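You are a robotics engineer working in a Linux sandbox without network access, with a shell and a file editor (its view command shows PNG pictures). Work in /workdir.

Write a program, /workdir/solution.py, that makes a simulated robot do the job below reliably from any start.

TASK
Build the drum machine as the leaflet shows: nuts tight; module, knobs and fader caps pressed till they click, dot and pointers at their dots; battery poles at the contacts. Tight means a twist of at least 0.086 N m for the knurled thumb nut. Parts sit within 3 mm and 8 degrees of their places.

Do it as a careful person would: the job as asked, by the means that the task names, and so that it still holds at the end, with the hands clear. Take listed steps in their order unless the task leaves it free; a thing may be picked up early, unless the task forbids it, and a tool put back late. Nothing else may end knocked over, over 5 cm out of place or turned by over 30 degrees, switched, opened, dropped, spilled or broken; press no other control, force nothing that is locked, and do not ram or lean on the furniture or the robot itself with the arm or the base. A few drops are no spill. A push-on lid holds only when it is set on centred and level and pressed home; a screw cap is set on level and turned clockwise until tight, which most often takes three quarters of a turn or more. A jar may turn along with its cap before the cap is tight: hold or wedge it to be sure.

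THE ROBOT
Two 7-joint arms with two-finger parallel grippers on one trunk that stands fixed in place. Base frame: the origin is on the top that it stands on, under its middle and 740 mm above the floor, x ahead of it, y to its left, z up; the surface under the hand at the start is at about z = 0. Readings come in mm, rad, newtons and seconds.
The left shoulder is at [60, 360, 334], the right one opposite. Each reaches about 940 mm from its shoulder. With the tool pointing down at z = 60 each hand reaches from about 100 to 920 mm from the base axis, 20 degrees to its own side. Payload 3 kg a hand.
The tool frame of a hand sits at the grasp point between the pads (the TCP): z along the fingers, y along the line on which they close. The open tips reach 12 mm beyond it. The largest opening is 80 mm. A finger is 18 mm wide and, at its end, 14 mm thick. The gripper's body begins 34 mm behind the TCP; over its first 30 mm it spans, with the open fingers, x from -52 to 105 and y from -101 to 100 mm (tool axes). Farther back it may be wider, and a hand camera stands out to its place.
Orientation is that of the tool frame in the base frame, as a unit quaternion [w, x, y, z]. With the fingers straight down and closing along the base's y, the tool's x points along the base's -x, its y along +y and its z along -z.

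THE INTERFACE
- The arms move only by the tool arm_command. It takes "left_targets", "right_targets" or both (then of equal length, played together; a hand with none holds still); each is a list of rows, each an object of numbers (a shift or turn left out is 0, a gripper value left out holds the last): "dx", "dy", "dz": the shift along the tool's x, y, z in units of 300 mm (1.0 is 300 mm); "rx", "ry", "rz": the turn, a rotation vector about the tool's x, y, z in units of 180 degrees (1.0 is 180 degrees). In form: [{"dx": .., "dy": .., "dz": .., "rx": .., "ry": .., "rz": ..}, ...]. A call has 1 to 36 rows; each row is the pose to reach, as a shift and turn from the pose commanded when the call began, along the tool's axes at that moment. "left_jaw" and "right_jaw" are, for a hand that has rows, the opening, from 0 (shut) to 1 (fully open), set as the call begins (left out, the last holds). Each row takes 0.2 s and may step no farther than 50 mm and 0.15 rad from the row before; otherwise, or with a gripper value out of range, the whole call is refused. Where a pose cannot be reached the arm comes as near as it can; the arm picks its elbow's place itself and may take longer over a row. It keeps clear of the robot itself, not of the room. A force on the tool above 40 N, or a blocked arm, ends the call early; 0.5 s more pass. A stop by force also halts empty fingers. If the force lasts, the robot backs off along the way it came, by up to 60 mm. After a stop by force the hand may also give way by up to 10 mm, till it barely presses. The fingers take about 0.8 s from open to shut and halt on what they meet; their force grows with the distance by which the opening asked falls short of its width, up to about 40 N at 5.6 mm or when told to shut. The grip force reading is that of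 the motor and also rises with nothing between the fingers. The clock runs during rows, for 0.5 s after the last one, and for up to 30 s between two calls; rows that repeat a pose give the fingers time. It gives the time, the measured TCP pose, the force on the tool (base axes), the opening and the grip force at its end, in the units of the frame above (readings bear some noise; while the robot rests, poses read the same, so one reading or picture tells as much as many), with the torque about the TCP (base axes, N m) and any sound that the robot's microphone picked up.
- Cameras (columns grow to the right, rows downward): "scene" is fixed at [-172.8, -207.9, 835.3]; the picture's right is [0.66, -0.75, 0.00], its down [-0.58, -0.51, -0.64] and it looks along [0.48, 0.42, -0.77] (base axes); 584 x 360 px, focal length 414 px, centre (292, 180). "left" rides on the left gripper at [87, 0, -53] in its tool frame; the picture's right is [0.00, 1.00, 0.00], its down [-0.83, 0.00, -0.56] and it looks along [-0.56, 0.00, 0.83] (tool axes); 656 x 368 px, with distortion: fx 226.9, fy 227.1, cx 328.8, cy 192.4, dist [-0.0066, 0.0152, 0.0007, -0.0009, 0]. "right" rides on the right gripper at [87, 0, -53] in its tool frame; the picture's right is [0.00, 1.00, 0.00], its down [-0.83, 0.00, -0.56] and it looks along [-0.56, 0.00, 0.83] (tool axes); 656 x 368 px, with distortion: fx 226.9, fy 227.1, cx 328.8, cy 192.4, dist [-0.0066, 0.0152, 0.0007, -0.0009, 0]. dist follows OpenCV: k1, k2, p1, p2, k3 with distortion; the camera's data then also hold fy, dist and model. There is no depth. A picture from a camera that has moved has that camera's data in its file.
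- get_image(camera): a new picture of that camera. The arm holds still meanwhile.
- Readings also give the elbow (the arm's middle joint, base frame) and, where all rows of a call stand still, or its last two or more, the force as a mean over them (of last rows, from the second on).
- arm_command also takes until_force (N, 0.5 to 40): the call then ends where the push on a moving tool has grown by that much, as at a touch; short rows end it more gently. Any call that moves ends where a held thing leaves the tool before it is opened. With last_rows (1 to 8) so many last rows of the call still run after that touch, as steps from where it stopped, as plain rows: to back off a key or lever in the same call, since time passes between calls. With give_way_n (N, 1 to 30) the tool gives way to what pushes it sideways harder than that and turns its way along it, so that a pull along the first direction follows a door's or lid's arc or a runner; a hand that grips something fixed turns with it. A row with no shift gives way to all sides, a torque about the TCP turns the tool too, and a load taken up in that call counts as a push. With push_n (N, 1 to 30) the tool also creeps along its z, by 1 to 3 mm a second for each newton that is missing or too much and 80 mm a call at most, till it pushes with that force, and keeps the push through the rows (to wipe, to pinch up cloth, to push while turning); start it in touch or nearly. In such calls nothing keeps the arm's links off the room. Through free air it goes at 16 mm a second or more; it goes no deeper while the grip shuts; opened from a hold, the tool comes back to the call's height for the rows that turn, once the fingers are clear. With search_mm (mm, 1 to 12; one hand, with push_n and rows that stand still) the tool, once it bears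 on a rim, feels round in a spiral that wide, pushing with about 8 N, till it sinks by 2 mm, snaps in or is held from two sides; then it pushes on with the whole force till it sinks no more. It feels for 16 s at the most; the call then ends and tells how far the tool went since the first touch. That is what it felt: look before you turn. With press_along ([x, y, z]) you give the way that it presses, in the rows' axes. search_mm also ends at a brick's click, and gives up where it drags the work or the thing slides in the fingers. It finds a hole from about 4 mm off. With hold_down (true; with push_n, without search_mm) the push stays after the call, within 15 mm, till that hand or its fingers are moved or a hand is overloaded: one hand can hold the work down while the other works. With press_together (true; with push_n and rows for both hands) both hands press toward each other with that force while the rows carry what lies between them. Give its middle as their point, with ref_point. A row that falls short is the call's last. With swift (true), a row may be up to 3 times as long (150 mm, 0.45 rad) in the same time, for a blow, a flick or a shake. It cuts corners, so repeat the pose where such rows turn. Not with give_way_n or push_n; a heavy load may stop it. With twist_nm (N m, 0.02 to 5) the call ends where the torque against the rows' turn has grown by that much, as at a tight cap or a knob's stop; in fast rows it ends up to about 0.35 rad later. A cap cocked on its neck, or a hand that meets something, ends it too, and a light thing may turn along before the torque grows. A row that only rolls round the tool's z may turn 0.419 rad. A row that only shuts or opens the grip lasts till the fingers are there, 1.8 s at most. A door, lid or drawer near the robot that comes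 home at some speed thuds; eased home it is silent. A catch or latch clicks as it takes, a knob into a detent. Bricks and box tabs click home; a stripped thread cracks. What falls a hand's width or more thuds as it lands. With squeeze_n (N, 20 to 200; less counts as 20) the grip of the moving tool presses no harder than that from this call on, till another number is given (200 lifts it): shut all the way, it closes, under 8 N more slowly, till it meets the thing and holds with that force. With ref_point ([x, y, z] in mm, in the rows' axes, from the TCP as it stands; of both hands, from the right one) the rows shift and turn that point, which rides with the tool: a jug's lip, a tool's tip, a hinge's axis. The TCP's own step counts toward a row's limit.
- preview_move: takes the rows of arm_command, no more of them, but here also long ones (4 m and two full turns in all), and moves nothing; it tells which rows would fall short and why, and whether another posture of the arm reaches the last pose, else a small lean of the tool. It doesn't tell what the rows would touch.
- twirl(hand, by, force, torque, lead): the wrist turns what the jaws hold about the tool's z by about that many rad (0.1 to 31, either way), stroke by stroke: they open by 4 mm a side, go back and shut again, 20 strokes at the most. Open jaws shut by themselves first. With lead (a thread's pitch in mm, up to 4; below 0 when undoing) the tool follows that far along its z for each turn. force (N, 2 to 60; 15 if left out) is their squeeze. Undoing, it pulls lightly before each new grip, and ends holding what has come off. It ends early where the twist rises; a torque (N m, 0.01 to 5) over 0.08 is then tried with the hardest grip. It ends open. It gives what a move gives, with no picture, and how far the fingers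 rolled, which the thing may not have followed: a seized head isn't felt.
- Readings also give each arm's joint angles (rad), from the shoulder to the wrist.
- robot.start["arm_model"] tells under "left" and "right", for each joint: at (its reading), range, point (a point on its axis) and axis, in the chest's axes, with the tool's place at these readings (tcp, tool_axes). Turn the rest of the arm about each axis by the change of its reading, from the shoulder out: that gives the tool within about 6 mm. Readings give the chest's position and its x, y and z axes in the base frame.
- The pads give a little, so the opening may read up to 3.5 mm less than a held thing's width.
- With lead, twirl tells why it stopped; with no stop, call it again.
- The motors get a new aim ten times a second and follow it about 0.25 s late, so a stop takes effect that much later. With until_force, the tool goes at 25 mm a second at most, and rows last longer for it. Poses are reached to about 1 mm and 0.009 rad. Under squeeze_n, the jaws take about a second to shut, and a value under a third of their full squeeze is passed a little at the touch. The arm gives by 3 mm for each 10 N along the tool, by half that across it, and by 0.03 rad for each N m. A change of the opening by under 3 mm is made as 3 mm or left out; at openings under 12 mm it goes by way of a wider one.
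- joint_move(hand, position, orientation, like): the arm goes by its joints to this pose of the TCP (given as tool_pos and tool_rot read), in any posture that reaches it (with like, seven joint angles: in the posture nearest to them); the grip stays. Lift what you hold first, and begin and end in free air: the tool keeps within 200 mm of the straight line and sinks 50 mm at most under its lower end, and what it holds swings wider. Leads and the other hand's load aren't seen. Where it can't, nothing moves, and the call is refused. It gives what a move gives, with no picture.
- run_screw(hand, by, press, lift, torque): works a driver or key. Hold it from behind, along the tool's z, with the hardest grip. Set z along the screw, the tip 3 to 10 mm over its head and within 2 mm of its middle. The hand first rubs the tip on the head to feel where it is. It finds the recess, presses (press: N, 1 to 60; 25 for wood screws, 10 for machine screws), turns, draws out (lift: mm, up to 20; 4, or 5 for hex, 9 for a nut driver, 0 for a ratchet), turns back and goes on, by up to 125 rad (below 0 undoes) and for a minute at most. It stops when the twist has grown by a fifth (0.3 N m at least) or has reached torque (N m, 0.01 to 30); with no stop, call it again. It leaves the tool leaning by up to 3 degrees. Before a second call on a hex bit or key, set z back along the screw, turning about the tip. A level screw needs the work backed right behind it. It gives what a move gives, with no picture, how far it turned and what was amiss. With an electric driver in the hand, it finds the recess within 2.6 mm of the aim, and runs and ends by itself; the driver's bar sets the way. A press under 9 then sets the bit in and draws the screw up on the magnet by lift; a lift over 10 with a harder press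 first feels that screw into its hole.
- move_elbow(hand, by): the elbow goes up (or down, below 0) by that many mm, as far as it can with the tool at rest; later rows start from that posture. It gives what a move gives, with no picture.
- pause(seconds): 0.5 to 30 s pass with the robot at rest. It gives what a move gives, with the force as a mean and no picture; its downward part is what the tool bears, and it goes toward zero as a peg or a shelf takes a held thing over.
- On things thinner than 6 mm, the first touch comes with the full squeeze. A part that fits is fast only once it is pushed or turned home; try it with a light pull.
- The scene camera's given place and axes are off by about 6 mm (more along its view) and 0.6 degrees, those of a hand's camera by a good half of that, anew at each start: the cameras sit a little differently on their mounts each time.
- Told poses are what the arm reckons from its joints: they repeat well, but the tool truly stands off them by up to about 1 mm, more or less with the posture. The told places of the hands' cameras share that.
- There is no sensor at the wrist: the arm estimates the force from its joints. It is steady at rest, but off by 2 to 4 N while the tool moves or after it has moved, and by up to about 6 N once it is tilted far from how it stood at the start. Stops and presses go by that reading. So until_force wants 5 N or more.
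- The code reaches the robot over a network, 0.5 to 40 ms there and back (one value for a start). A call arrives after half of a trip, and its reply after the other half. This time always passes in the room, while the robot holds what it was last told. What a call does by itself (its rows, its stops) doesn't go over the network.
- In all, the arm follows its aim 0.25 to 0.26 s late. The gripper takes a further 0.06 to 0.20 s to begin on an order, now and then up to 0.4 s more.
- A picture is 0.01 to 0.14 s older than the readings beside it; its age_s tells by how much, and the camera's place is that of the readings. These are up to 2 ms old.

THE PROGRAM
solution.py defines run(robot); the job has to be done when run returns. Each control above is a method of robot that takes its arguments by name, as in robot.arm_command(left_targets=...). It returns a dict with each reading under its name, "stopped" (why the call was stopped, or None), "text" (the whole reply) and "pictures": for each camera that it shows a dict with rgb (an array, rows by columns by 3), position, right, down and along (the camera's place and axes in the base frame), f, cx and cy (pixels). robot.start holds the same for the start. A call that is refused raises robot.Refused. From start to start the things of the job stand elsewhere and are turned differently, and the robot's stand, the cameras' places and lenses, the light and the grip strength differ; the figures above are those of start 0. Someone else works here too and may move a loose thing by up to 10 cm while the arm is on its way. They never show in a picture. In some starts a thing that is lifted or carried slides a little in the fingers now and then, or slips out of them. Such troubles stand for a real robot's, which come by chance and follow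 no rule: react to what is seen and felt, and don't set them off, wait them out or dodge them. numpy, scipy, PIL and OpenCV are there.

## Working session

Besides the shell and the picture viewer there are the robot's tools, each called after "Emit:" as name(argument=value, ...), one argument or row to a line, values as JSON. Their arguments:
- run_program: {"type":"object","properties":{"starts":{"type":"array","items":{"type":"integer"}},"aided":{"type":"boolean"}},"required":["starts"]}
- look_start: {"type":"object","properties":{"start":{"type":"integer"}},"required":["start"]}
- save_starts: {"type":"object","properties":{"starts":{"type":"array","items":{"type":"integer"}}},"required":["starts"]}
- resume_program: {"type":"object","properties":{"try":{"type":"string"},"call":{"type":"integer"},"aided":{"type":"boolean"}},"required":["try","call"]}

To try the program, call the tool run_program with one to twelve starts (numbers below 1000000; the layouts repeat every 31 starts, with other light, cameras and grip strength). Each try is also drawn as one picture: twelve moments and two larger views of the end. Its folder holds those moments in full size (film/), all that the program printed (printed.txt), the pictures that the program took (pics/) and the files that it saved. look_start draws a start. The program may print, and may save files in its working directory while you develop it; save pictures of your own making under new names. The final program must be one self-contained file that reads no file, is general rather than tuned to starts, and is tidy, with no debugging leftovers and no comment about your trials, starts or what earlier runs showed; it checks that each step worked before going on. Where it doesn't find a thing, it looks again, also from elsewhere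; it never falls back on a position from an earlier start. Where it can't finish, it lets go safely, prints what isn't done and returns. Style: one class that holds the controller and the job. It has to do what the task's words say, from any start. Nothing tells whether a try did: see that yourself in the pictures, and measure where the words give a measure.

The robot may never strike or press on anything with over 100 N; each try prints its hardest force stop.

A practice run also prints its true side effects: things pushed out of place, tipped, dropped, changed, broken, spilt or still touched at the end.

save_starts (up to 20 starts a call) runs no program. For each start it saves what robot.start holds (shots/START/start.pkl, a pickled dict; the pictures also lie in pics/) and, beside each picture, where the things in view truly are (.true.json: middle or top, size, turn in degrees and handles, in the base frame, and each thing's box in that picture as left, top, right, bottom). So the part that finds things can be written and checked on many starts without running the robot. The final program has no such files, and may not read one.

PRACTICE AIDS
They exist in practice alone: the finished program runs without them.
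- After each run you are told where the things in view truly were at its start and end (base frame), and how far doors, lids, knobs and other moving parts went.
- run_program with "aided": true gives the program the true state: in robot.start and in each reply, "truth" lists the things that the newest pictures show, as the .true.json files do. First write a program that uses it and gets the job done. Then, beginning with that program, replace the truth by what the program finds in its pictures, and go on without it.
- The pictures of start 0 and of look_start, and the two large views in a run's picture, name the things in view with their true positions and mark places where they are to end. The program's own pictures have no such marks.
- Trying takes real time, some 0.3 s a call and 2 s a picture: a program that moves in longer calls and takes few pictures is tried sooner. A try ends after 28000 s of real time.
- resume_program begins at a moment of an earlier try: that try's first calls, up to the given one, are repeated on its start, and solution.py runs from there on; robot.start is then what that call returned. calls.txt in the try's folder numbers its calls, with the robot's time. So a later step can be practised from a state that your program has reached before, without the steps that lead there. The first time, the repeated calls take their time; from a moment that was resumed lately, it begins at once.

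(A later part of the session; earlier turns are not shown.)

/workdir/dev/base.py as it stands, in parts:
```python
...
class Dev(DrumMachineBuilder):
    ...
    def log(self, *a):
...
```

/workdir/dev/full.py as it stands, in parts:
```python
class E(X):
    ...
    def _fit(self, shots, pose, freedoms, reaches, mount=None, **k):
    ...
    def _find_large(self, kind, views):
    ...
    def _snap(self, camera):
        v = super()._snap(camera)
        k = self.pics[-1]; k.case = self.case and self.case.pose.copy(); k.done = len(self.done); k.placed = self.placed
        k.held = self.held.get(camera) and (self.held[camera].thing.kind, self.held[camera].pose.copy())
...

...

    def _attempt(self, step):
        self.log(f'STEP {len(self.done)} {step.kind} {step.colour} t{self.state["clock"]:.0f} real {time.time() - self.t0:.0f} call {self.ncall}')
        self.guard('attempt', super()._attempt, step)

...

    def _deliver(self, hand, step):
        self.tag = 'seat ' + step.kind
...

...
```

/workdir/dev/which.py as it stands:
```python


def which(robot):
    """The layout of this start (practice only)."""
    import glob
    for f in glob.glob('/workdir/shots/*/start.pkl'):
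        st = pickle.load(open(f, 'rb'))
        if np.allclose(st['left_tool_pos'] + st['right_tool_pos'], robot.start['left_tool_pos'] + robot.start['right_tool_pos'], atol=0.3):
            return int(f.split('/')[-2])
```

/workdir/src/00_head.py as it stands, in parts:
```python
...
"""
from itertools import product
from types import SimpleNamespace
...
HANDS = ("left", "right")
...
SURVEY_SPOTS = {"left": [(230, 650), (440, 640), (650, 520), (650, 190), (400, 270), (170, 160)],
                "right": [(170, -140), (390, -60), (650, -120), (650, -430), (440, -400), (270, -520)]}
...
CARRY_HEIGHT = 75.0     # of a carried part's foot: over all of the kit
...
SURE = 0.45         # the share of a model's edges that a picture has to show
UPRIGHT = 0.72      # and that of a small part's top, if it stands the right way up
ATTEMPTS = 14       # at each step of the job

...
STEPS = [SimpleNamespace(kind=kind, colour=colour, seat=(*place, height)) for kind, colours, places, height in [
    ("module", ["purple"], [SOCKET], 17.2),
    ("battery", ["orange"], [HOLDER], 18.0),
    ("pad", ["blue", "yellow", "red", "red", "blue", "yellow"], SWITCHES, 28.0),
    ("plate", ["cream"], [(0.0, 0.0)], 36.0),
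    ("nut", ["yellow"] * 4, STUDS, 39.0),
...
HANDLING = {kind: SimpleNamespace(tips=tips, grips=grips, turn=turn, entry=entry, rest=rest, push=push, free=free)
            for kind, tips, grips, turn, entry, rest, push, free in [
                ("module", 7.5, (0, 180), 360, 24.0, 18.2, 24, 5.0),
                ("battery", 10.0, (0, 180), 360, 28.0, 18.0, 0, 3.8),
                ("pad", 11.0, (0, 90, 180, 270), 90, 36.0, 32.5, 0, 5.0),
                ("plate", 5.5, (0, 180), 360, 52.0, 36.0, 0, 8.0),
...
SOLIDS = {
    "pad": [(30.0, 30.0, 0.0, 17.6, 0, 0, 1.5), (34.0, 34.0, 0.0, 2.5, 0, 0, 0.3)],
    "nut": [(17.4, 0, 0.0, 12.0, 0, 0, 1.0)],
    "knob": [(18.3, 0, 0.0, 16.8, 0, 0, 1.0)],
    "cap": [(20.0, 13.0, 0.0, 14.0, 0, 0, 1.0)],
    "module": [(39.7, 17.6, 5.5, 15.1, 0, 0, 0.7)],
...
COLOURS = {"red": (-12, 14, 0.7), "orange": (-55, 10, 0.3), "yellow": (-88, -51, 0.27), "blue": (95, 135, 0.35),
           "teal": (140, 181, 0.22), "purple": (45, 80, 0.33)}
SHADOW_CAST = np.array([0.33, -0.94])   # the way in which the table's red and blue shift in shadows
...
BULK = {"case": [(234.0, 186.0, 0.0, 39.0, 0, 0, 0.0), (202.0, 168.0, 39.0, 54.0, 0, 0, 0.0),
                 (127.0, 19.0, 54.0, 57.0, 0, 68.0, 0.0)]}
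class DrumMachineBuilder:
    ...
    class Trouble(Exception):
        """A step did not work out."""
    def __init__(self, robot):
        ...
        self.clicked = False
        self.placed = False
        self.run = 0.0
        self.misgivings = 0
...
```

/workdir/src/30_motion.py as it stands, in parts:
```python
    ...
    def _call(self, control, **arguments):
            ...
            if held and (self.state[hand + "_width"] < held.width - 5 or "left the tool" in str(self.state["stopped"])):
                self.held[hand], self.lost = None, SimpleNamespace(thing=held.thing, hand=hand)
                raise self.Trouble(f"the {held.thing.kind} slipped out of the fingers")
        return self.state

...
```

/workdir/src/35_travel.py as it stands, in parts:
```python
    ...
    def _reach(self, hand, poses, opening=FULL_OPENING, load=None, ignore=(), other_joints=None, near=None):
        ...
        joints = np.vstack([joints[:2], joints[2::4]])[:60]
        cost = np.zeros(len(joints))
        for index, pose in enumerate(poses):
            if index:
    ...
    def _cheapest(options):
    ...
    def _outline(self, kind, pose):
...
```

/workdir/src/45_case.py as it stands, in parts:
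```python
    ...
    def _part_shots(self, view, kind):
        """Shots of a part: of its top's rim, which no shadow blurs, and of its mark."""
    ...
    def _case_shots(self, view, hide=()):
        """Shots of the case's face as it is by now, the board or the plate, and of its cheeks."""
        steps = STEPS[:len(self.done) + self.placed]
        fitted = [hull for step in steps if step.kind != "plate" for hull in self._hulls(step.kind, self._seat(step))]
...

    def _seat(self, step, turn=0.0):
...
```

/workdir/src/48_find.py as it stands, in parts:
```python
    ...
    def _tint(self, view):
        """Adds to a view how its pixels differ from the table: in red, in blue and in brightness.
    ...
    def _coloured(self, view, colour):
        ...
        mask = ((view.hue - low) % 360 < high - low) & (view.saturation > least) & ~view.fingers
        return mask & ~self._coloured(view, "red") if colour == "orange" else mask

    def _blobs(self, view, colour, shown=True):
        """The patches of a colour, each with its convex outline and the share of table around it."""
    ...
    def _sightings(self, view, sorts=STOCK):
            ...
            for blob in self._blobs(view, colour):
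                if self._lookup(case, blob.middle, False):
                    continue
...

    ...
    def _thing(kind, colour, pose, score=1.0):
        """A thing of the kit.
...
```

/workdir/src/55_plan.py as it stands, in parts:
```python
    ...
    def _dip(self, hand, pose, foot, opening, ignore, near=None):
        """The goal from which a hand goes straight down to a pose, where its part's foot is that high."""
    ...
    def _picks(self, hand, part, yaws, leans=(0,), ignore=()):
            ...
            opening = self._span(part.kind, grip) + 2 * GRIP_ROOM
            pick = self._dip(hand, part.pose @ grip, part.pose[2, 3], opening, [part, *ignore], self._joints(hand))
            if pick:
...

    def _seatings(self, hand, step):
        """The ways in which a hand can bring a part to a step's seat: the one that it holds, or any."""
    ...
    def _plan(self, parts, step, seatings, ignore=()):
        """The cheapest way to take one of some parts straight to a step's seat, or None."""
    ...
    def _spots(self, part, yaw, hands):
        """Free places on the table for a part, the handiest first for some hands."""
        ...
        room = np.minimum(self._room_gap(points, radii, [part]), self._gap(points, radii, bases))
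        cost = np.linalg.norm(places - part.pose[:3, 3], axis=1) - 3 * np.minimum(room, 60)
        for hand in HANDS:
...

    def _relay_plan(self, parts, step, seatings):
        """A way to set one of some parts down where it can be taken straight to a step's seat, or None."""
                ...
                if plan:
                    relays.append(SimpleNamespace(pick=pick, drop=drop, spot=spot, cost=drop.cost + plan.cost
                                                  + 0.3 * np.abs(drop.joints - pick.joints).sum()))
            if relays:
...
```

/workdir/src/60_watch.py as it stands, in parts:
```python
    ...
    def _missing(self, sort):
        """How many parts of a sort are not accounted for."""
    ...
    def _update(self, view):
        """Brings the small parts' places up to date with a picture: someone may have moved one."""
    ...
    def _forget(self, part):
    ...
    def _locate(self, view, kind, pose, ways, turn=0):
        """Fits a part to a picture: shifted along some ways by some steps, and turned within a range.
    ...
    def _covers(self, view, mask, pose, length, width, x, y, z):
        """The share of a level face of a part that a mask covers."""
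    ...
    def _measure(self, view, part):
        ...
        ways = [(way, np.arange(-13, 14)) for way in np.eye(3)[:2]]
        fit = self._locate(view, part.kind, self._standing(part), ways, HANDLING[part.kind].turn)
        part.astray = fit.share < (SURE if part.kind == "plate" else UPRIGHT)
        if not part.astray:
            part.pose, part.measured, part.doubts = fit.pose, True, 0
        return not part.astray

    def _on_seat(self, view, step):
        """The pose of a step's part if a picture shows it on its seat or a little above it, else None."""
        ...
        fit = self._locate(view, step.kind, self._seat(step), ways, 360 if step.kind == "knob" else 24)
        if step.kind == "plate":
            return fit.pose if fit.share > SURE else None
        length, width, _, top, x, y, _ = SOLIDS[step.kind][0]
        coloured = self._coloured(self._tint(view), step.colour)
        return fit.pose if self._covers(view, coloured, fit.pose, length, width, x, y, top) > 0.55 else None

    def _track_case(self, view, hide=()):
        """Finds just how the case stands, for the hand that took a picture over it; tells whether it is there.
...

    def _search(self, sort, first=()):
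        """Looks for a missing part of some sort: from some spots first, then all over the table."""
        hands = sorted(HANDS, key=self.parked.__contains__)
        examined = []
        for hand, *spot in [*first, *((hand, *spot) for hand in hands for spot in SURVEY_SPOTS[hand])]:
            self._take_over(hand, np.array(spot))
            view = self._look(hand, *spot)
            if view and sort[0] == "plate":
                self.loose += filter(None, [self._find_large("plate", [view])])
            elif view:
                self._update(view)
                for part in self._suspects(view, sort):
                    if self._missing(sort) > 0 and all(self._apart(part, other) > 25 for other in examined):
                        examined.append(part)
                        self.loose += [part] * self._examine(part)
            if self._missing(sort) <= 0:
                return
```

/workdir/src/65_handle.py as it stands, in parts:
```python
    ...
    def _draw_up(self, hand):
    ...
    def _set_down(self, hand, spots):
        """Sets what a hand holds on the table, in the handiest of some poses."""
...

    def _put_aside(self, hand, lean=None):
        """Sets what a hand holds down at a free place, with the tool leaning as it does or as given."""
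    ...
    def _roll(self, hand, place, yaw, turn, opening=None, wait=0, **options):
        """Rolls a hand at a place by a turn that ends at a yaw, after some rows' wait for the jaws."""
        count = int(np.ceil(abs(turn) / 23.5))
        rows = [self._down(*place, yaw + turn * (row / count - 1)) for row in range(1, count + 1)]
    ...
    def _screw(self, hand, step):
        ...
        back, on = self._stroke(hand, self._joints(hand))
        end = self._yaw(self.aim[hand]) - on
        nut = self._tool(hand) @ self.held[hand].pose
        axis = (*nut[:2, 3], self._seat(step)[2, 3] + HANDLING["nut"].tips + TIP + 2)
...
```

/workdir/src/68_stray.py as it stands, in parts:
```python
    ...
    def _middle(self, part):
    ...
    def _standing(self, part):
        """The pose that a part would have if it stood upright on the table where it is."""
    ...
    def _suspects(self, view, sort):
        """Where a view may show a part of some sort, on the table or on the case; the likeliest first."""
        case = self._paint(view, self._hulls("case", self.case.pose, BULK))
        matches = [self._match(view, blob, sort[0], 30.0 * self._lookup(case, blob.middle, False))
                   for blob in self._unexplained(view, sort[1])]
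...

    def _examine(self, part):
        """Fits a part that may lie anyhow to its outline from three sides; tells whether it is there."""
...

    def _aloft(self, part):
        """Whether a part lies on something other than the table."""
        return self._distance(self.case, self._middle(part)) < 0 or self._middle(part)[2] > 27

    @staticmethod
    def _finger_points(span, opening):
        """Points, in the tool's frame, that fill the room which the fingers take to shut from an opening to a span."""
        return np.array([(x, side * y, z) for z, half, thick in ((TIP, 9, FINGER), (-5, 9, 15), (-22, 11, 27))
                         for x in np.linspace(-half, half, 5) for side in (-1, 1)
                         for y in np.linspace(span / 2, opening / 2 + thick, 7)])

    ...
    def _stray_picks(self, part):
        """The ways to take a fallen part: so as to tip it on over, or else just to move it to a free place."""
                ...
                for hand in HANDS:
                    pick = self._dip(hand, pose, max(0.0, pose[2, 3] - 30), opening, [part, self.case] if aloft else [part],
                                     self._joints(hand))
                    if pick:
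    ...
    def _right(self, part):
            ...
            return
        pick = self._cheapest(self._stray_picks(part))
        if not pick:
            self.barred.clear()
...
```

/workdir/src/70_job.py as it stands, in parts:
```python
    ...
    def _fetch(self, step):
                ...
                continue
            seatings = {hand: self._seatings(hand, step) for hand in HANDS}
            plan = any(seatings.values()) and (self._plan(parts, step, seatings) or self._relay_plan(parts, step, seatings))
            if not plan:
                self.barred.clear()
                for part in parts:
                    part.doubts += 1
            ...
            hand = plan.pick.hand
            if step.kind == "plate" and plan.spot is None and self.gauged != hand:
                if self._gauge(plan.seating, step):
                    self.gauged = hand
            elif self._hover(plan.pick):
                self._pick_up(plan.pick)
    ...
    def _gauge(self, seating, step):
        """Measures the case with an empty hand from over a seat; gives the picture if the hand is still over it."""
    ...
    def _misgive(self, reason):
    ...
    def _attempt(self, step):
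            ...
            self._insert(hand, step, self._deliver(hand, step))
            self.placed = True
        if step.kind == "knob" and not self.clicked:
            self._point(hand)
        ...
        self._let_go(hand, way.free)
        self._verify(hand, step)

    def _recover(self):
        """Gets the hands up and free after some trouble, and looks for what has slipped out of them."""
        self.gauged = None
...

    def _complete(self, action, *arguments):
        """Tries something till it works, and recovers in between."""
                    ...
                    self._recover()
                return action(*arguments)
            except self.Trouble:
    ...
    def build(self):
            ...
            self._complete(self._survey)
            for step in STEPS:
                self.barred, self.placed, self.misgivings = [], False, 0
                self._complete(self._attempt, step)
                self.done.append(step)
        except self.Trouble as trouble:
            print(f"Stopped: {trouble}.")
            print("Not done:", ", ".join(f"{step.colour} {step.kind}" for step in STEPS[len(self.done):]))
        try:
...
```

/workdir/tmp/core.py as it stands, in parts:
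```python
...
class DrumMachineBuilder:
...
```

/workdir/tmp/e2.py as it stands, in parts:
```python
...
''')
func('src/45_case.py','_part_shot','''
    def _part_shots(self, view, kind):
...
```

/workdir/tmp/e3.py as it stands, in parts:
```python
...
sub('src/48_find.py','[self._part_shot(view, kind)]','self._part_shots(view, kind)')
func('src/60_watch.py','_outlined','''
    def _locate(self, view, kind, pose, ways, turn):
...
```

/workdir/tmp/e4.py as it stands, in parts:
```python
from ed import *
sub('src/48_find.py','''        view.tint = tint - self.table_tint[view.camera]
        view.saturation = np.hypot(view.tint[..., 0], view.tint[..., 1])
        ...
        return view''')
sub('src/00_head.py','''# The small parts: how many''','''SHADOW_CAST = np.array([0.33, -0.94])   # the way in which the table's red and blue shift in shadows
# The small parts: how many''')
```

View /workdir/tmp/a.png

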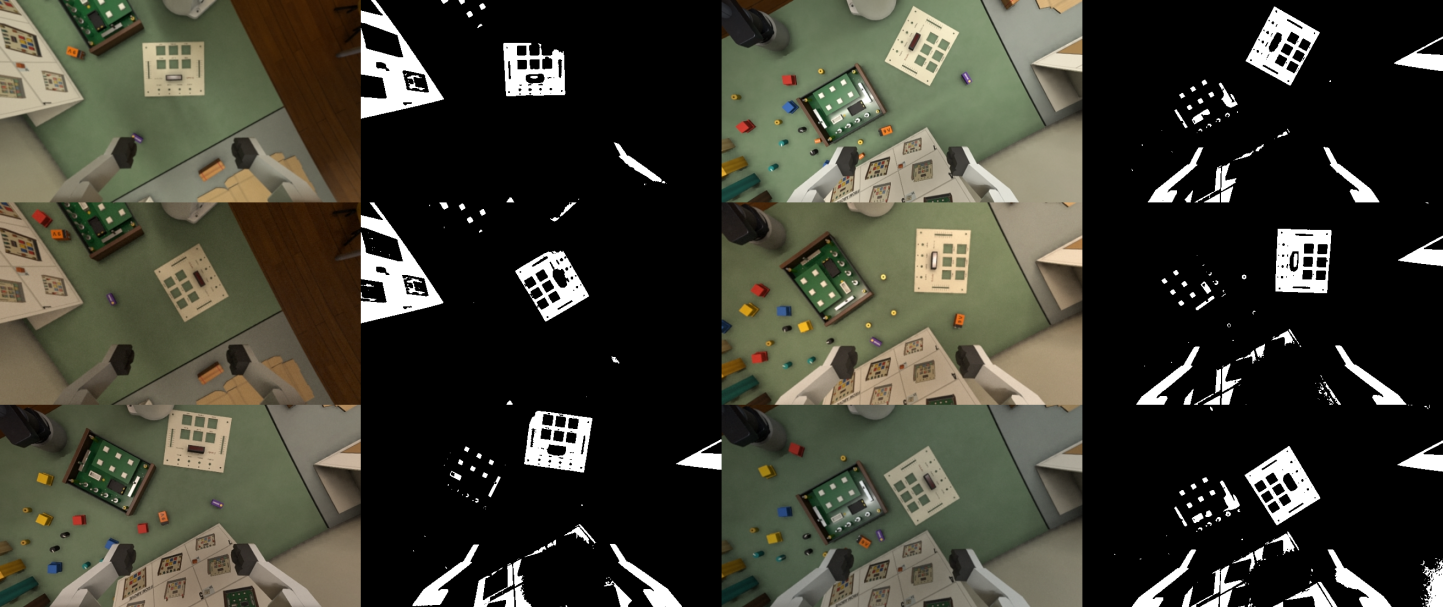

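```bash
cd /workdir && python3 - <<'EOF'
import sys; sys.path.insert(0,'/workdir/tmp')
from ed import *
# ---- colours, state
sub('src/00_head.py','''"teal": (140, 181, 0.22), "purple": (45, 80, 0.33)}''','''"teal": (140, 181, 0.22), "purple": (45, 80, 0.33), "cream": (5, 55, 0.1)}''')
sub('src/00_head.py','''        self.placed = False
''','''        self.placed = None
        self.shaken = False
''')
sub('src/00_head.py','''UPRIGHT = 0.72 ''','''UPRIGHT = 0.72 ''')
sub('src/00_head.py','''ATTEMPTS = 14''','''FLIP = 8.0          # the cost of a posture with the wrist turned over; an easy one costs about 1
ATTEMPTS = 14''')
sub('src/48_find.py','''        return mask & ~self._coloured(view, "red") if colour == "orange" else mask
''','''        if colour == "cream":
            return mask & (view.saturation < 0.35) & (view.tint[..., 2] > 0.1)
        return mask & ~self._coloured(view, "red") if colour == "orange" else mask
''')
sub('src/48_find.py','''        case = self._paint(view, self._hulls("case", self.case.pose, BULK))
        found = []''','''        held = self.held.get(view.camera)
        load = self._hulls(held.thing.kind, view.tool @ held.pose) if held else []
        covered = self._paint(view, self._hulls("case", self.case.pose, BULK) + load)
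        found = []''')
sub('src/48_find.py','''self._lookup(case, blob.middle, False):''','''self._lookup(covered, blob.middle, False):''')
sub('src/45_case.py','''steps = STEPS[:len(self.done) + self.placed]''','''steps = self.done + [self.placed] * bool(self.placed)''')
sub('src/30_motion.py','''                self.held[hand], self.lost = None, SimpleNamespace(thing=held.thing, hand=hand)
''','''                self.held[hand], self.lost = None, SimpleNamespace(thing=held.thing, hand=hand)
                self.shaken = True
''')
# ---- planner
sub('src/35_travel.py','''        cost = np.zeros(len(joints))
        for index''','''        cost = FLIP * (np.abs(joints[:, 4]) > 1.5)
        for index''')
sub('src/55_plan.py','''            pick = self._dip(hand, part.pose @ grip, part.pose[2, 3], opening, [part, *ignore], self._joints(hand))''',
'''            pick = self._dip(hand, part.pose @ grip, part.pose[2, 3], opening, [*self._under(part), *ignore], self._joints(hand))''')
sub('src/55_plan.py','''        cost = np.linalg.norm(places - part.pose[:3, 3], axis=1) - 3 * np.minimum(room, 60)''',
'''        cost = np.linalg.norm(places - part.pose[:3, 3], axis=1) - (6 if part.astray else 3) * np.minimum(room, 60 + 70 * part.astray)''')
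sub('src/55_plan.py','''relays.append(SimpleNamespace(pick=pick, drop=drop, spot=spot, cost=drop.cost + plan.cost
                                                  + 0.3''','''relays.append(SimpleNamespace(pick=pick, spot=spot, cost=2 + pick.cost + drop.cost + plan.cost
                                                  + 0.3''')
# ---- watch
sub('src/60_watch.py','''        fit = self._locate(view, part.kind, self._standing(part), ways, HANDLING[part.kind].turn)
        part.astray = fit.share < (SURE if part.kind == "plate" else UPRIGHT)
        if not part.astray:
            part.pose, part.measured, part.doubts = fit.pose, True, 0
        return not part.astray''','''        plate = part.kind == "plate"
        fit = self._locate(view, part.kind, part.pose if plate else self._standing(part), ways, HANDLING[part.kind].turn)
        part.astray = fit.share < (SURE if plate else UPRIGHT)
        if not part.astray:
            part.pose, part.measured, part.doubts = fit.pose, True, 0
        elif plate:
            self._forget(part)
        return not part.astray''')
sub('src/60_watch.py','''        if step.kind == "plate":
            return fit.pose if fit.share > SURE else None
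        length, width, _, top, x, y, _ = SOLIDS[step.kind][0]
        coloured = self._coloured(self._tint(view), step.colour)
        return fit.pose if self._covers(view, coloured, fit.pose, length, width, x, y, top) > 0.55 else None''',
'''        length, width, _, top, x, y, _ = SOLIDS[step.kind][0]
        coloured = self._covers(view, self._coloured(self._tint(view), step.colour), fit.pose, length, width, x, y, top)
        return fit.pose if fit.share > SURE and (step.kind == "plate" or coloured > 0.55) else None''')
sub('src/60_watch.py','''self.loose += filter(None, [self._find_large("plate", [view])])''','''self.loose += filter(None, [self._find_plate(view) or self._find_large("plate", [view])])''')
# ---- handling
func('src/65_handle.py','_put_aside','''
    def _put_aside(self, hand, lean=0.0):
        """Sets what a hand holds down at a free place: upright, or if it has fallen, with the tool at some lean."""
        held = self.held[hand]
        spots = []
        for yaw in range(0, 360, 45):
            pose = self._down(0, 0, 0, yaw, lean) if held.thing.astray else self._pose(yaw=yaw) @ np.linalg.inv(held.pose)
            lying = pose @ held.pose
            lowest = min(self._apply(lying, self._corners(*SOLIDS[held.thing.kind]))[:, 2].min(),
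                         self._apply(pose, self._finger_points(0, 0))[:, 2].min() - 2.5) if held.thing.astray else 0.0
            spots += [self._shifted(lying, *(spot[:2, 3] - lying[:2, 3]), -lowest)
                      for spot in self._spots(held.thing, self._yaw(lying), [hand])]
        self._set_down(hand, spots)
''')
sub('src/65_handle.py','''count = int(np.ceil(abs(turn) / 23.5))''','''count = int(abs(turn) / 23.5) + 1''')
sub('src/65_handle.py','''        end = self._yaw(self.aim[hand]) - on
''','''        if back + on < 45:
            raise self.Trouble("the wrist has no room to turn the nut")
        end = self._yaw(self.aim[hand]) - on
''')
# ---- strays
sub('src/68_stray.py','''    def _examine(self, part):''','''    def _find_plate(self, view):
        """The loose plate, however it lies, from its pale patch in a picture; or None."""
        fits = []
        for blob, level in product(self._blobs(self._tint(view), "cream"), (3.0, 30.0, 50.0)):
            outline = np.float32([self._backproject(view, pixel, level)[:2] for pixel in blob.hull])
            middle, sides, yaw = cv2.minAreaRect(outline)
            if 150 < min(sides) and max(sides) < 260:
                fits += [self._fit(self._part_shots(view, "plate"), self._pose(*middle, level - 3, yaw + turn), np.eye(6),
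                                   (9, 6, 4, 3, 2, 2), stiffness=0.1) for turn in range(0, 360, 90)]
        best = max(fits, key=lambda fit: fit.matched, default=None)
        return self._thing("plate", "cream", best.pose, best.share) if best and best.share > 0.6 else None

    def _examine(self, part):''')
func('src/68_stray.py','_aloft','''
    def _aloft(self, part):
        """Whether a part lies on the case, or on something else that is not the table."""
        points = self._outline("plate", part.pose) if part.kind == "plate" else self._middle(part)[None]
        return bool(self._distance(self.case, points * [1, 1, 0] + [0, 0, 20]).min() < 0 or points[:, 2].min() > 27)

    def _under(self, part):
        """What a hand that takes a part has to come close to."""
        return [part, self.case] if self._aloft(part) else [part]
''')
sub('src/68_stray.py','''opening, [part, self.case] if aloft else [part],
                                     self._joints(hand))''','''opening, self._under(part), self._joints(hand))''')
sub('src/68_stray.py','''            return
        pick = self._cheapest(self._stray_picks(part))''','''        if not part.astray:
            return
        pick = self._cheapest(self._stray_picks(part))''')
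# ---- job
sub('src/70_job.py','''            seatings = {hand: self._seatings(hand, step) for hand in HANDS}
            plan = any(seatings.values()) and (self._plan(parts, step, seatings) or self._relay_plan(parts, step, seatings))
''','''            seatings = {hand: self._seatings(hand, step) for hand in HANDS}
            plan = self._plan(parts, step, seatings)
            if any(seatings.values()) and (not plan or plan.cost > FLIP):
                plan = self._cheapest([plan, self._relay_plan(parts, step, seatings)])
''')
sub('src/70_job.py','''            if step.kind == "plate" and plan.spot is None and self.gauged != hand:
                if self._gauge(plan.seating, step):
                    self.gauged = hand
''','''            if step.kind == "plate" and plan.spot is None and self.gauged != hand and not self._aloft(parts[0]):
                if self._gauge(plan.seating, step):
                    self._review(hand)
                    self.gauged = hand
''')
sub('src/70_job.py','''    def _deliver(self''','''    def _review(self, hand):
        """After a fall, makes sure that the parts which lie loose in the case are still in their seats."""
        steps = [step for step in self.done if self.shaken and not HANDLING[step.kind].push]
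        for view in self._circle([hand], self.case.pose, 3) if steps else []:
            steps = [step for step in steps if not self._sits(view, step)]
        self.shaken = False
        self.done = [step for step in self.done if step not in steps]
        if steps:
            raise self.Trouble(f"the {steps[0].kind} has been knocked out of its seat")

    def _deliver(self''')
sub('src/70_job.py','''            self.placed = False
            raise self.Trouble(f"the {step.kind} has left''','''            self.placed = None
            raise self.Trouble(f"the {step.kind} has left''')
func('src/70_job.py','_verify','''
    def _sits(self, view, step):
        pose = self._on_seat(view, step)
        miss = np.full(6, np.inf) if pose is None else self._between(self._seat(step), pose)
        return np.linalg.norm(miss[:3]) < 4 and abs(miss[5]) < 8

    def _verify(self, hand, step):
        """Checks in a picture that a step's part sits as it should."""
        view = self._snap(hand)
        if not ((step.kind == "plate" or self._track_case(view)) and self._sits(view, step)):
            self._misgive(f"the {step.kind} does not sit right")
''')
sub('src/70_job.py','''    def _attempt(self, step):
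        """Does what is left of a step."""
''','''    def _undone(self):
        return [step for step in STEPS if step not in self.done]

    def _attempt(self):
        """Does what is left of the next step."""
        step = self._undone()[0]
''')
sub('src/70_job.py','''                self.placed = False
                self._draw_up''','''                self.placed = None
                self._draw_up''')
sub('src/70_job.py','''            self.placed = True
''','''            self.placed = step
''')
sub('src/70_job.py','''        self._verify(hand, step)

''','''        self._verify(hand, step)
        self.done.append(step)

''')
sub('src/70_job.py','''def _complete(self, action, *arguments):''','''def _complete(self, action):''')
sub('src/70_job.py','''return action(*arguments)''','''return action()''')
sub('src/70_job.py','''            for step in STEPS:
                self.barred, self.placed, self.misgivings = [], False, 0
                self._complete(self._attempt, step)
                self.done.append(step)
''','''            while self._undone():
                self._complete(self._attempt)
                self.barred, self.placed, self.misgivings = [], None, 0
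''')
sub('src/70_job.py','''for step in STEPS[len(self.done):]))''','''for step in self._undone()))''')
# ---- dev
sub('dev/full.py','''    def _attempt(self, step):
''','''    def _attempt(self):
        step = self._undone()[0]
''')
sub('dev/full.py',"super()._attempt, step)","super()._attempt)")
sub('dev/full.py',"k.placed = self.placed","k.placed = bool(self.placed)")
EOF
grep -n "placed" src/*.py | grep -v "40_vision"; ./build.sh
```

```text
src/00_head.py:46:# Spheres that cover an arm and its hand, as (link, x, y, z, radius). Link 2 is placed from the
src/00_head.py:165:        self.placed = None
src/45_case.py:47:        steps = self.done + [self.placed] * bool(self.placed)
src/70_job.py:84:            self.placed = None
src/70_job.py:117:        if self.placed:
src/70_job.py:120:                self.placed = None
src/70_job.py:122:        if not self.placed:
src/70_job.py:125:            self.placed = step
src/70_job.py:140:            if self._tool(hand)[2, 3] < CARRY_HEIGHT and (self.placed or not self.held[hand]):
src/70_job.py:145:        if lost and not self.placed:
src/70_job.py:162:            if self.held[hand] and self.placed:
src/70_job.py:176:                self.barred, self.placed, self.misgivings = [], None, 0
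1959 solution.py
```

```bash
cd /workdir && python3 - <<'EOF'
import sys; sys.path.insert(0,'/workdir/tmp')
from ed import *
func('src/60_watch.py','_search','''
    def _search(self, sort, first=()):
        """Looks for a missing part of some sort: from some spots first, then all over the table."""
        hands = sorted(HANDS, key=self.parked.__contains__)
        examined = []
        for hand, *spot in [*first, *((hand, *spot) for hand in hands for spot in SURVEY_SPOTS[hand])]:
            with suppress(self.Trouble):
                self._take_over(hand, np.array(spot))
                view = self._look(hand, *spot)
                if view:
                    self._seek(view, sort, examined)
            if self._missing(sort) <= 0:
                return

    def _seek(self, view, sort, examined):
        """Adds the parts of a sort that a picture shows; those that are in doubt are examined, once."""
        if sort[0] == "plate":
            self.loose += filter(None, [self._find_plate(view) or self._find_large("plate", [view])])
            return
        self._update(view)
        for part in self._suspects(view, sort):
            if self._missing(sort) > 0 and all(self._apart(part, other) > 25 for other in examined):
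                examined.append(part)
                if self._examine(part):
                    self.loose.append(part)
''')
sub('src/00_head.py','from itertools import product','from contextlib import suppress\nfrom itertools import product')
EOF
cat > dev/e20.py <<'EOF'


class E20(E):
    """Lets parts fall over the case on purpose, to practise getting them back."""
    MAXTROUBLE = 1000
    LIMIT = 1500

    def main(self):
        s = which(self.robot); self.rng = np.random.default_rng(s + SEED)
        keep, self.drops = PLANS[s]
        self.ids = {id(st): i for i, st in enumerate(STEPS)}
        STEPS[:] = [STEPS[i] for i in keep]
        self._complete(self._survey)
        while self._undone() and time.time() - self.t0 < self.LIMIT:
            step = self._undone()[0]; self.troubles = 0; self.MAXTROUBLE = 5 + self.drops.get(self.ids[id(step)], 0)
            try:
                self._complete(self._attempt)
            except Exception:
                self.log('GIVEUP', step.kind, traceback.format_exc()[-400:]); STEPS.remove(step); self.MAXTROUBLE = 1000
                self.placed = None; self.lost = None
                for h in HANDS:
                    if self.held[h]: self._put_aside(h)
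                    self._draw_up(h)
                if step.kind == 'plate': break
            self.barred, self.placed, self.misgivings = [], None, 0

    def _deliver(self, hand, step):
        i = self.ids[id(step)]
        if self.drops.get(i, 0) > 0 and not self.held[hand].thing.astray:
            self.drops[i] -= 1
            seating = self._cheapest(self._seatings(hand, step))
            for _ in range(20):
                x, y = self.rng.uniform(-1, 1, 2) * ([110, 85] if step.kind != 'plate' else [90, 70] if self.drops[i] else [8, 8])
                pose = self._shifted(self.case.pose @ self._pose(x, y, CARRY_HEIGHT, self.rng.uniform(-30, 30) * (step.kind != 'plate' or self.drops[i])) @ seating.grip)
                goal = self._reach(hand, [pose], *self._carried(hand), near=self._joints(hand), other_joints=self._rest_posture(self._other(hand), pose[:3, 3]))
                if goal and goal.cost < 6: break
            self._take_over(hand, pose[:3, 3]); self._travel(goal)
            self.log('DROP', step.kind, round(x), round(y))
            held = self.held[hand]; self.held[hand] = None
            self._jaws(hand, held.width + 4)
            self._jaws(hand, 0)
            self.lost = SimpleNamespace(thing=held.thing, hand=hand); self.shaken = True
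            raise self.Trouble('dropped on purpose')
        return super()._deliver(hand, step)


SEED = 0
EARLY = (range(8), {0: 3, 1: 3, 2: 1, 4: 1, 6: 1, 7: 2})
LATE = ([2, 3, 4, 5, 6, 7, 8, 9, 13, 14, 17], {8: 2, 9: 2, 13: 2, 14: 1, 17: 2})
PLANS = {14: EARLY, 2: EARLY, 3: LATE, 6: LATE}
JOB = E20
EOF
./build.sh dev/xlib.py dev/which.py dev/full.py dev/e20.py
```

```text
2338 solution.py
```

Emit:
run_program(
  starts=[14,2,3,6],
  aided=true,
)

```text
start 14: the program did not end by itself; ended at 1847 s after 1122 calls; force stops 1, the hardest at 40 N; side effects: none; picture: runs/036_start14/film.png
truly, at the start (base frame, mm): drum machine case middle [316.0, 106.0, 26.0], turned -90.0 degrees; square battery middle [468.0, 41.0, 9.0], turned 26.0 degrees; red drum pad middle [489.0, 173.0, 9.0], turned -105.0 degrees; blue drum pad middle [468.0, -28.0, 9.0], turned 24.0 degrees; yellow drum pad middle [235.0, -116.0, 9.0], turned -80.0 degrees; blue drum pad middle [317.0, -92.0, 9.0], turned 36.0 degrees; face plate middle [360.0, 488.0, 9.0], turned 67.0 degrees; sound module middle [482.0, 282.0, 8.0], turned -9.0 degrees; knurled thumb nut middle [440.0, 193.0, 6.0], turned 79.0 degrees; knurled thumb nut middle [250.0, -199.0, 6.0], turned -172.0 degrees; knurled thumb nut middle [512.0, -291.0, 6.0], turned -83.0 degrees; knurled thumb nut middle [559.0, -233.0, 6.0], turned 180.0 degrees; black pointer knob middle [370.0, -88.0, 9.0], turned -144.0 degrees; teal pointer knob middle [333.0, -150.0, 9.0], turned -24.0 degrees; black pointer knob middle [412.0, -137.0, 9.0], turned -69.0 degrees; teal pointer knob middle [351.0, -219.0, 9.0], turned -139.0 degrees
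truly, at the end (base frame, mm): drum machine case middle [317.0, 106.0, 26.0], turned -90.0 degrees; square battery middle [362.0, 81.0, 26.0], turned -72.0 degrees; red drum pad middle [489.0, 173.0, 9.0], turned -105.0 degrees; blue drum pad middle [468.0, -28.0, 9.0], turned 24.0 degrees; blue drum pad middle [317.0, -92.0, 9.0], turned 36.0 degrees; red drum pad middle [166.0, 92.0, 9.0], turned 56.0 degrees; face plate middle [360.0, 488.0, 9.0], turned 67.0 degrees; sound module middle [440.0, 271.0, 8.0], turned -179.0 degrees; knurled thumb nut middle [440.0, 193.0, 6.0], turned 79.0 degrees; knurled thumb nut middle [559.0, -233.0, 6.0], turned 180.0 degrees; black pointer knob middle [370.0, -88.0, 9.0], turned -144.0 degrees; teal pointer knob middle [333.0, -150.0, 9.0], turned -24.0 degrees; black pointer knob middle [412.0, -137.0, 9.0], turned -69.0 degrees; teal pointer knob middle [351.0, -219.0, 9.0], turned -139.0 degrees; fader cap middle [419.0, -67.0, 7.0], turned -170.0 degrees; fader cap middle [590.0, -187.0, 7.0], turned 165.0 degrees

start 2: the program ran to its end; ended at 2280 s after 1402 calls; force stops 2, the hardest at 40 N; side effects: none; picture: runs/036_start2/film.png
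truly, at the start (base frame, mm): drum machine case middle [320.0, 285.0, 26.0], turned -90.0 degrees; square battery middle [466.0, 277.0, 9.0], turned -26.0 degrees; red drum pad middle [480.0, -2.0, 9.0], turned -119.0 degrees; blue drum pad middle [133.0, 79.0, 9.0], turned 62.0 degrees; yellow drum pad middle [109.0, 195.0, 9.0], turned -173.0 degrees; blue drum pad middle [333.0, 44.0, 9.0], turned 121.0 degrees; yellow drum pad middle [198.0, 127.0, 9.0], turned 163.0 degrees; red drum pad middle [488.0, 209.0, 9.0], turned 108.0 degrees; face plate middle [171.0, 625.0, 9.0], turned 91.0 degrees; sound module middle [438.0, 534.0, 8.0], turned -94.0 degrees; knurled thumb nut middle [186.0, 197.0, 6.0], turned -57.0 degrees; knurled thumb nut middle [596.0, 23.0, 6.0], turned -39.0 degrees; knurled thumb nut middle [504.0, 126.0, 6.0], turned 87.0 degrees; knurled thumb nut middle [188.0, 239.0, 6.0], turned -163.0 degrees; black pointer knob middle [395.0, 124.0, 9.0], turned -80.0 degrees; teal pointer knob middle [360.0, -9.0, 9.0], turned 43.0 degrees
truly, at the end (base frame, mm): drum machine case middle [320.0, 284.0, 26.0], turned -90.0 degrees; red drum pad middle [302.0, 241.0, 37.0], turned -180.0 degrees; blue drum pad middle [302.0, 328.0, 37.0], turned 0.0 degrees; yellow drum pad middle [302.0, 285.0, 37.0], turned -180.0 degrees; red drum pad middle [256.0, 327.0, 37.0], turned -90.0 degrees; face plate middle [171.0, 625.0, 9.0], turned 91.0 degrees; sound module middle [357.0, 320.0, 28.0], turned 91.0 degrees; knurled thumb nut middle [186.0, 197.0, 6.0], turned -57.0 degrees; knurled thumb nut middle [596.0, 23.0, 6.0], turned -39.0 degrees; knurled thumb nut middle [504.0, 126.0, 6.0], turned 87.0 degrees; knurled thumb nut middle [188.0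, 239.0, 6.0], turned -163.0 degrees; black pointer knob middle [427.0, 63.0, 9.0], turned -79.0 degrees; teal pointer knob middle [271.0, -91.0, 9.0], turned -136.0 degrees; yellow block middle [310.0, -215.0, 25.0], turned -86.0 degrees; yellow block middle [310.0, -143.0, 25.0], turned -95.0 degrees; teal block middle [385.0, -143.0, 45.0], turned -87.0 degrees

start 3: the program ran to its end; ended at 352 s after 229 calls; force stops 0; side effects: none; picture: runs/036_start3/film.png
truly, at the start (base frame, mm): drum machine case middle [317.0, 93.0, 26.0], turned -90.0 degrees; square battery middle [462.0, 131.0, 9.0], turned 164.0 degrees; red drum pad middle [169.0, -135.0, 9.0], turned -28.0 degrees; blue drum pad middle [155.0, -27.0, 9.0], turned -72.0 degrees; yellow drum pad middle [160.0, -234.0, 9.0], turned -104.0 degrees; blue drum pad middle [236.0, -68.0, 9.0], turned -81.0 degrees; yellow drum pad middle [373.0, -200.0, 9.0], turned -69.0 degrees; red drum pad middle [483.0, -172.0, 9.0], turned -142.0 degrees; face plate middle [352.0, 349.0, 9.0], turned -88.0 degrees; sound module middle [538.0, 371.0, 8.0], turned -19.0 degrees; knurled thumb nut middle [298.0, -210.0, 6.0], turned -11.0 degrees; knurled thumb nut middle [215.0, -201.0, 6.0], turned -104.0 degrees; knurled thumb nut middle [340.0, -107.0, 6.0], turned -28.0 degrees; knurled thumb nut middle [106.0, -128.0, 6.0], turned -45.0 degrees; black pointer knob middle [448.0, 44.0, 9.0], turned -145.0 degrees; teal pointer knob middle [482.0, -112.0, 9.0], turned -87.0 degrees
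truly, at the end (base frame, mm): drum machine case middle [317.0, 93.0, 26.0], turned -90.0 degrees; square battery middle [462.0, 131.0, 9.0], turned 164.0 degrees; red drum pad middle [253.0, 136.0, 37.0], turned 0.0 degrees; blue drum pad middle [299.0, 136.0, 37.0], turned 0.0 degrees; yellow drum pad middle [252.0, 50.0, 37.0], turned -91.0 degrees; blue drum pad middle [253.0, 93.0, 37.0], turned -91.0 degrees; yellow drum pad middle [299.0, 93.0, 37.0], turned 0.0 degrees; red drum pad middle [299.0, 50.0, 37.0], turned -91.0 degrees; face plate middle [280.0, 166.0, 57.0], turned -70.0 degrees; sound module middle [538.0, 371.0, 8.0], turned -19.0 degrees; knurled thumb nut middle [298.0, -210.0, 6.0], turned -11.0 degrees; knurled thumb nut middle [215.0, -201.0, 6.0], turned -104.0 degrees; knurled thumb nut middle [340.0, -107.0, 6.0], turned -28.0 degrees; knurled thumb nut middle [106.0, -128.0, 6.0], turned -45.0 degrees; black pointer knob middle [448.0, 44.0, 9.0], turned -145.0 degrees; teal pointer knob middle [482.0, -112.0, 9.0], turned -87.0 degrees

start 6: the program ran to its end; ended at 537 s after 333 calls; force stops 0; side effects: none; picture: runs/036_start6/film.png
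truly, at the start (base frame, mm): drum machine case middle [231.0, 91.0, 26.0], turned 4.0 degrees; square battery middle [567.0, 396.0, 9.0], turned 139.0 degrees; red drum pad middle [137.0, -128.0, 9.0], turned 112.0 degrees; blue drum pad middle [177.0, -301.0, 9.0], turned -71.0 degrees; yellow drum pad middle [174.0, -195.0, 9.0], turned -161.0 degrees; blue drum pad middle [233.0, -103.0, 9.0], turned 148.0 degrees; yellow drum pad middle [314.0, -72.0, 9.0], turned 168.0 degrees; red drum pad middle [326.0, -261.0, 9.0], turned 63.0 degrees; face plate middle [361.0, 446.0, 9.0], turned 148.0 degrees; sound module middle [484.0, 111.0, 8.0], turned 28.0 degrees; knurled thumb nut middle [427.0, 217.0, 6.0], turned -93.0 degrees; knurled thumb nut middle [306.0, 248.0, 6.0], turned 63.0 degrees; knurled thumb nut middle [301.0, -207.0, 6.0], turned 47.0 degrees; knurled thumb nut middle [421.0, 119.0, 6.0], turned -149.0 degrees; black pointer knob middle [288.0, -129.0, 9.0], turned -122.0 degrees; teal pointer knob middle [398.0, -200.0, 9.0], turned 126.0 degrees
truly, at the end (base frame, mm): drum machine case middle [231.0, 91.0, 26.0], turned 4.0 degrees; square battery middle [567.0, 396.0, 9.0], turned 139.0 degrees; red drum pad middle [275.0, 77.0, 37.0], turned 94.0 degrees; blue drum pad middle [177.0, -301.0, 9.0], turned -71.0 degrees; yellow drum pad middle [279.0, 30.0, 37.0], turned -176.0 degrees; blue drum pad middle [190.0, 70.0, 37.0], turned -176.0 degrees; yellow drum pad middle [232.0, 73.0, 37.0], turned 94.0 degrees; red drum pad middle [193.0, 23.0, 37.0], turned 94.0 degrees; face plate middle [241.0, 68.0, 58.0], turned -3.0 degrees; sound module middle [484.0, 111.0, 8.0], turned 28.0 degrees; knurled thumb nut middle [427.0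, 217.0, 6.0], turned -93.0 degrees; knurled thumb nut middle [306.0, 248.0, 6.0], turned 63.0 degrees; knurled thumb nut middle [301.0, -207.0, 6.0], turned 47.0 degrees; knurled thumb nut middle [421.0, 119.0, 6.0], turned -149.0 degrees; black pointer knob middle [288.0, -129.0, 9.0], turned -122.0 degrees; teal pointer knob middle [398.0, -200.0, 9.0], turned 126.0 degrees
```

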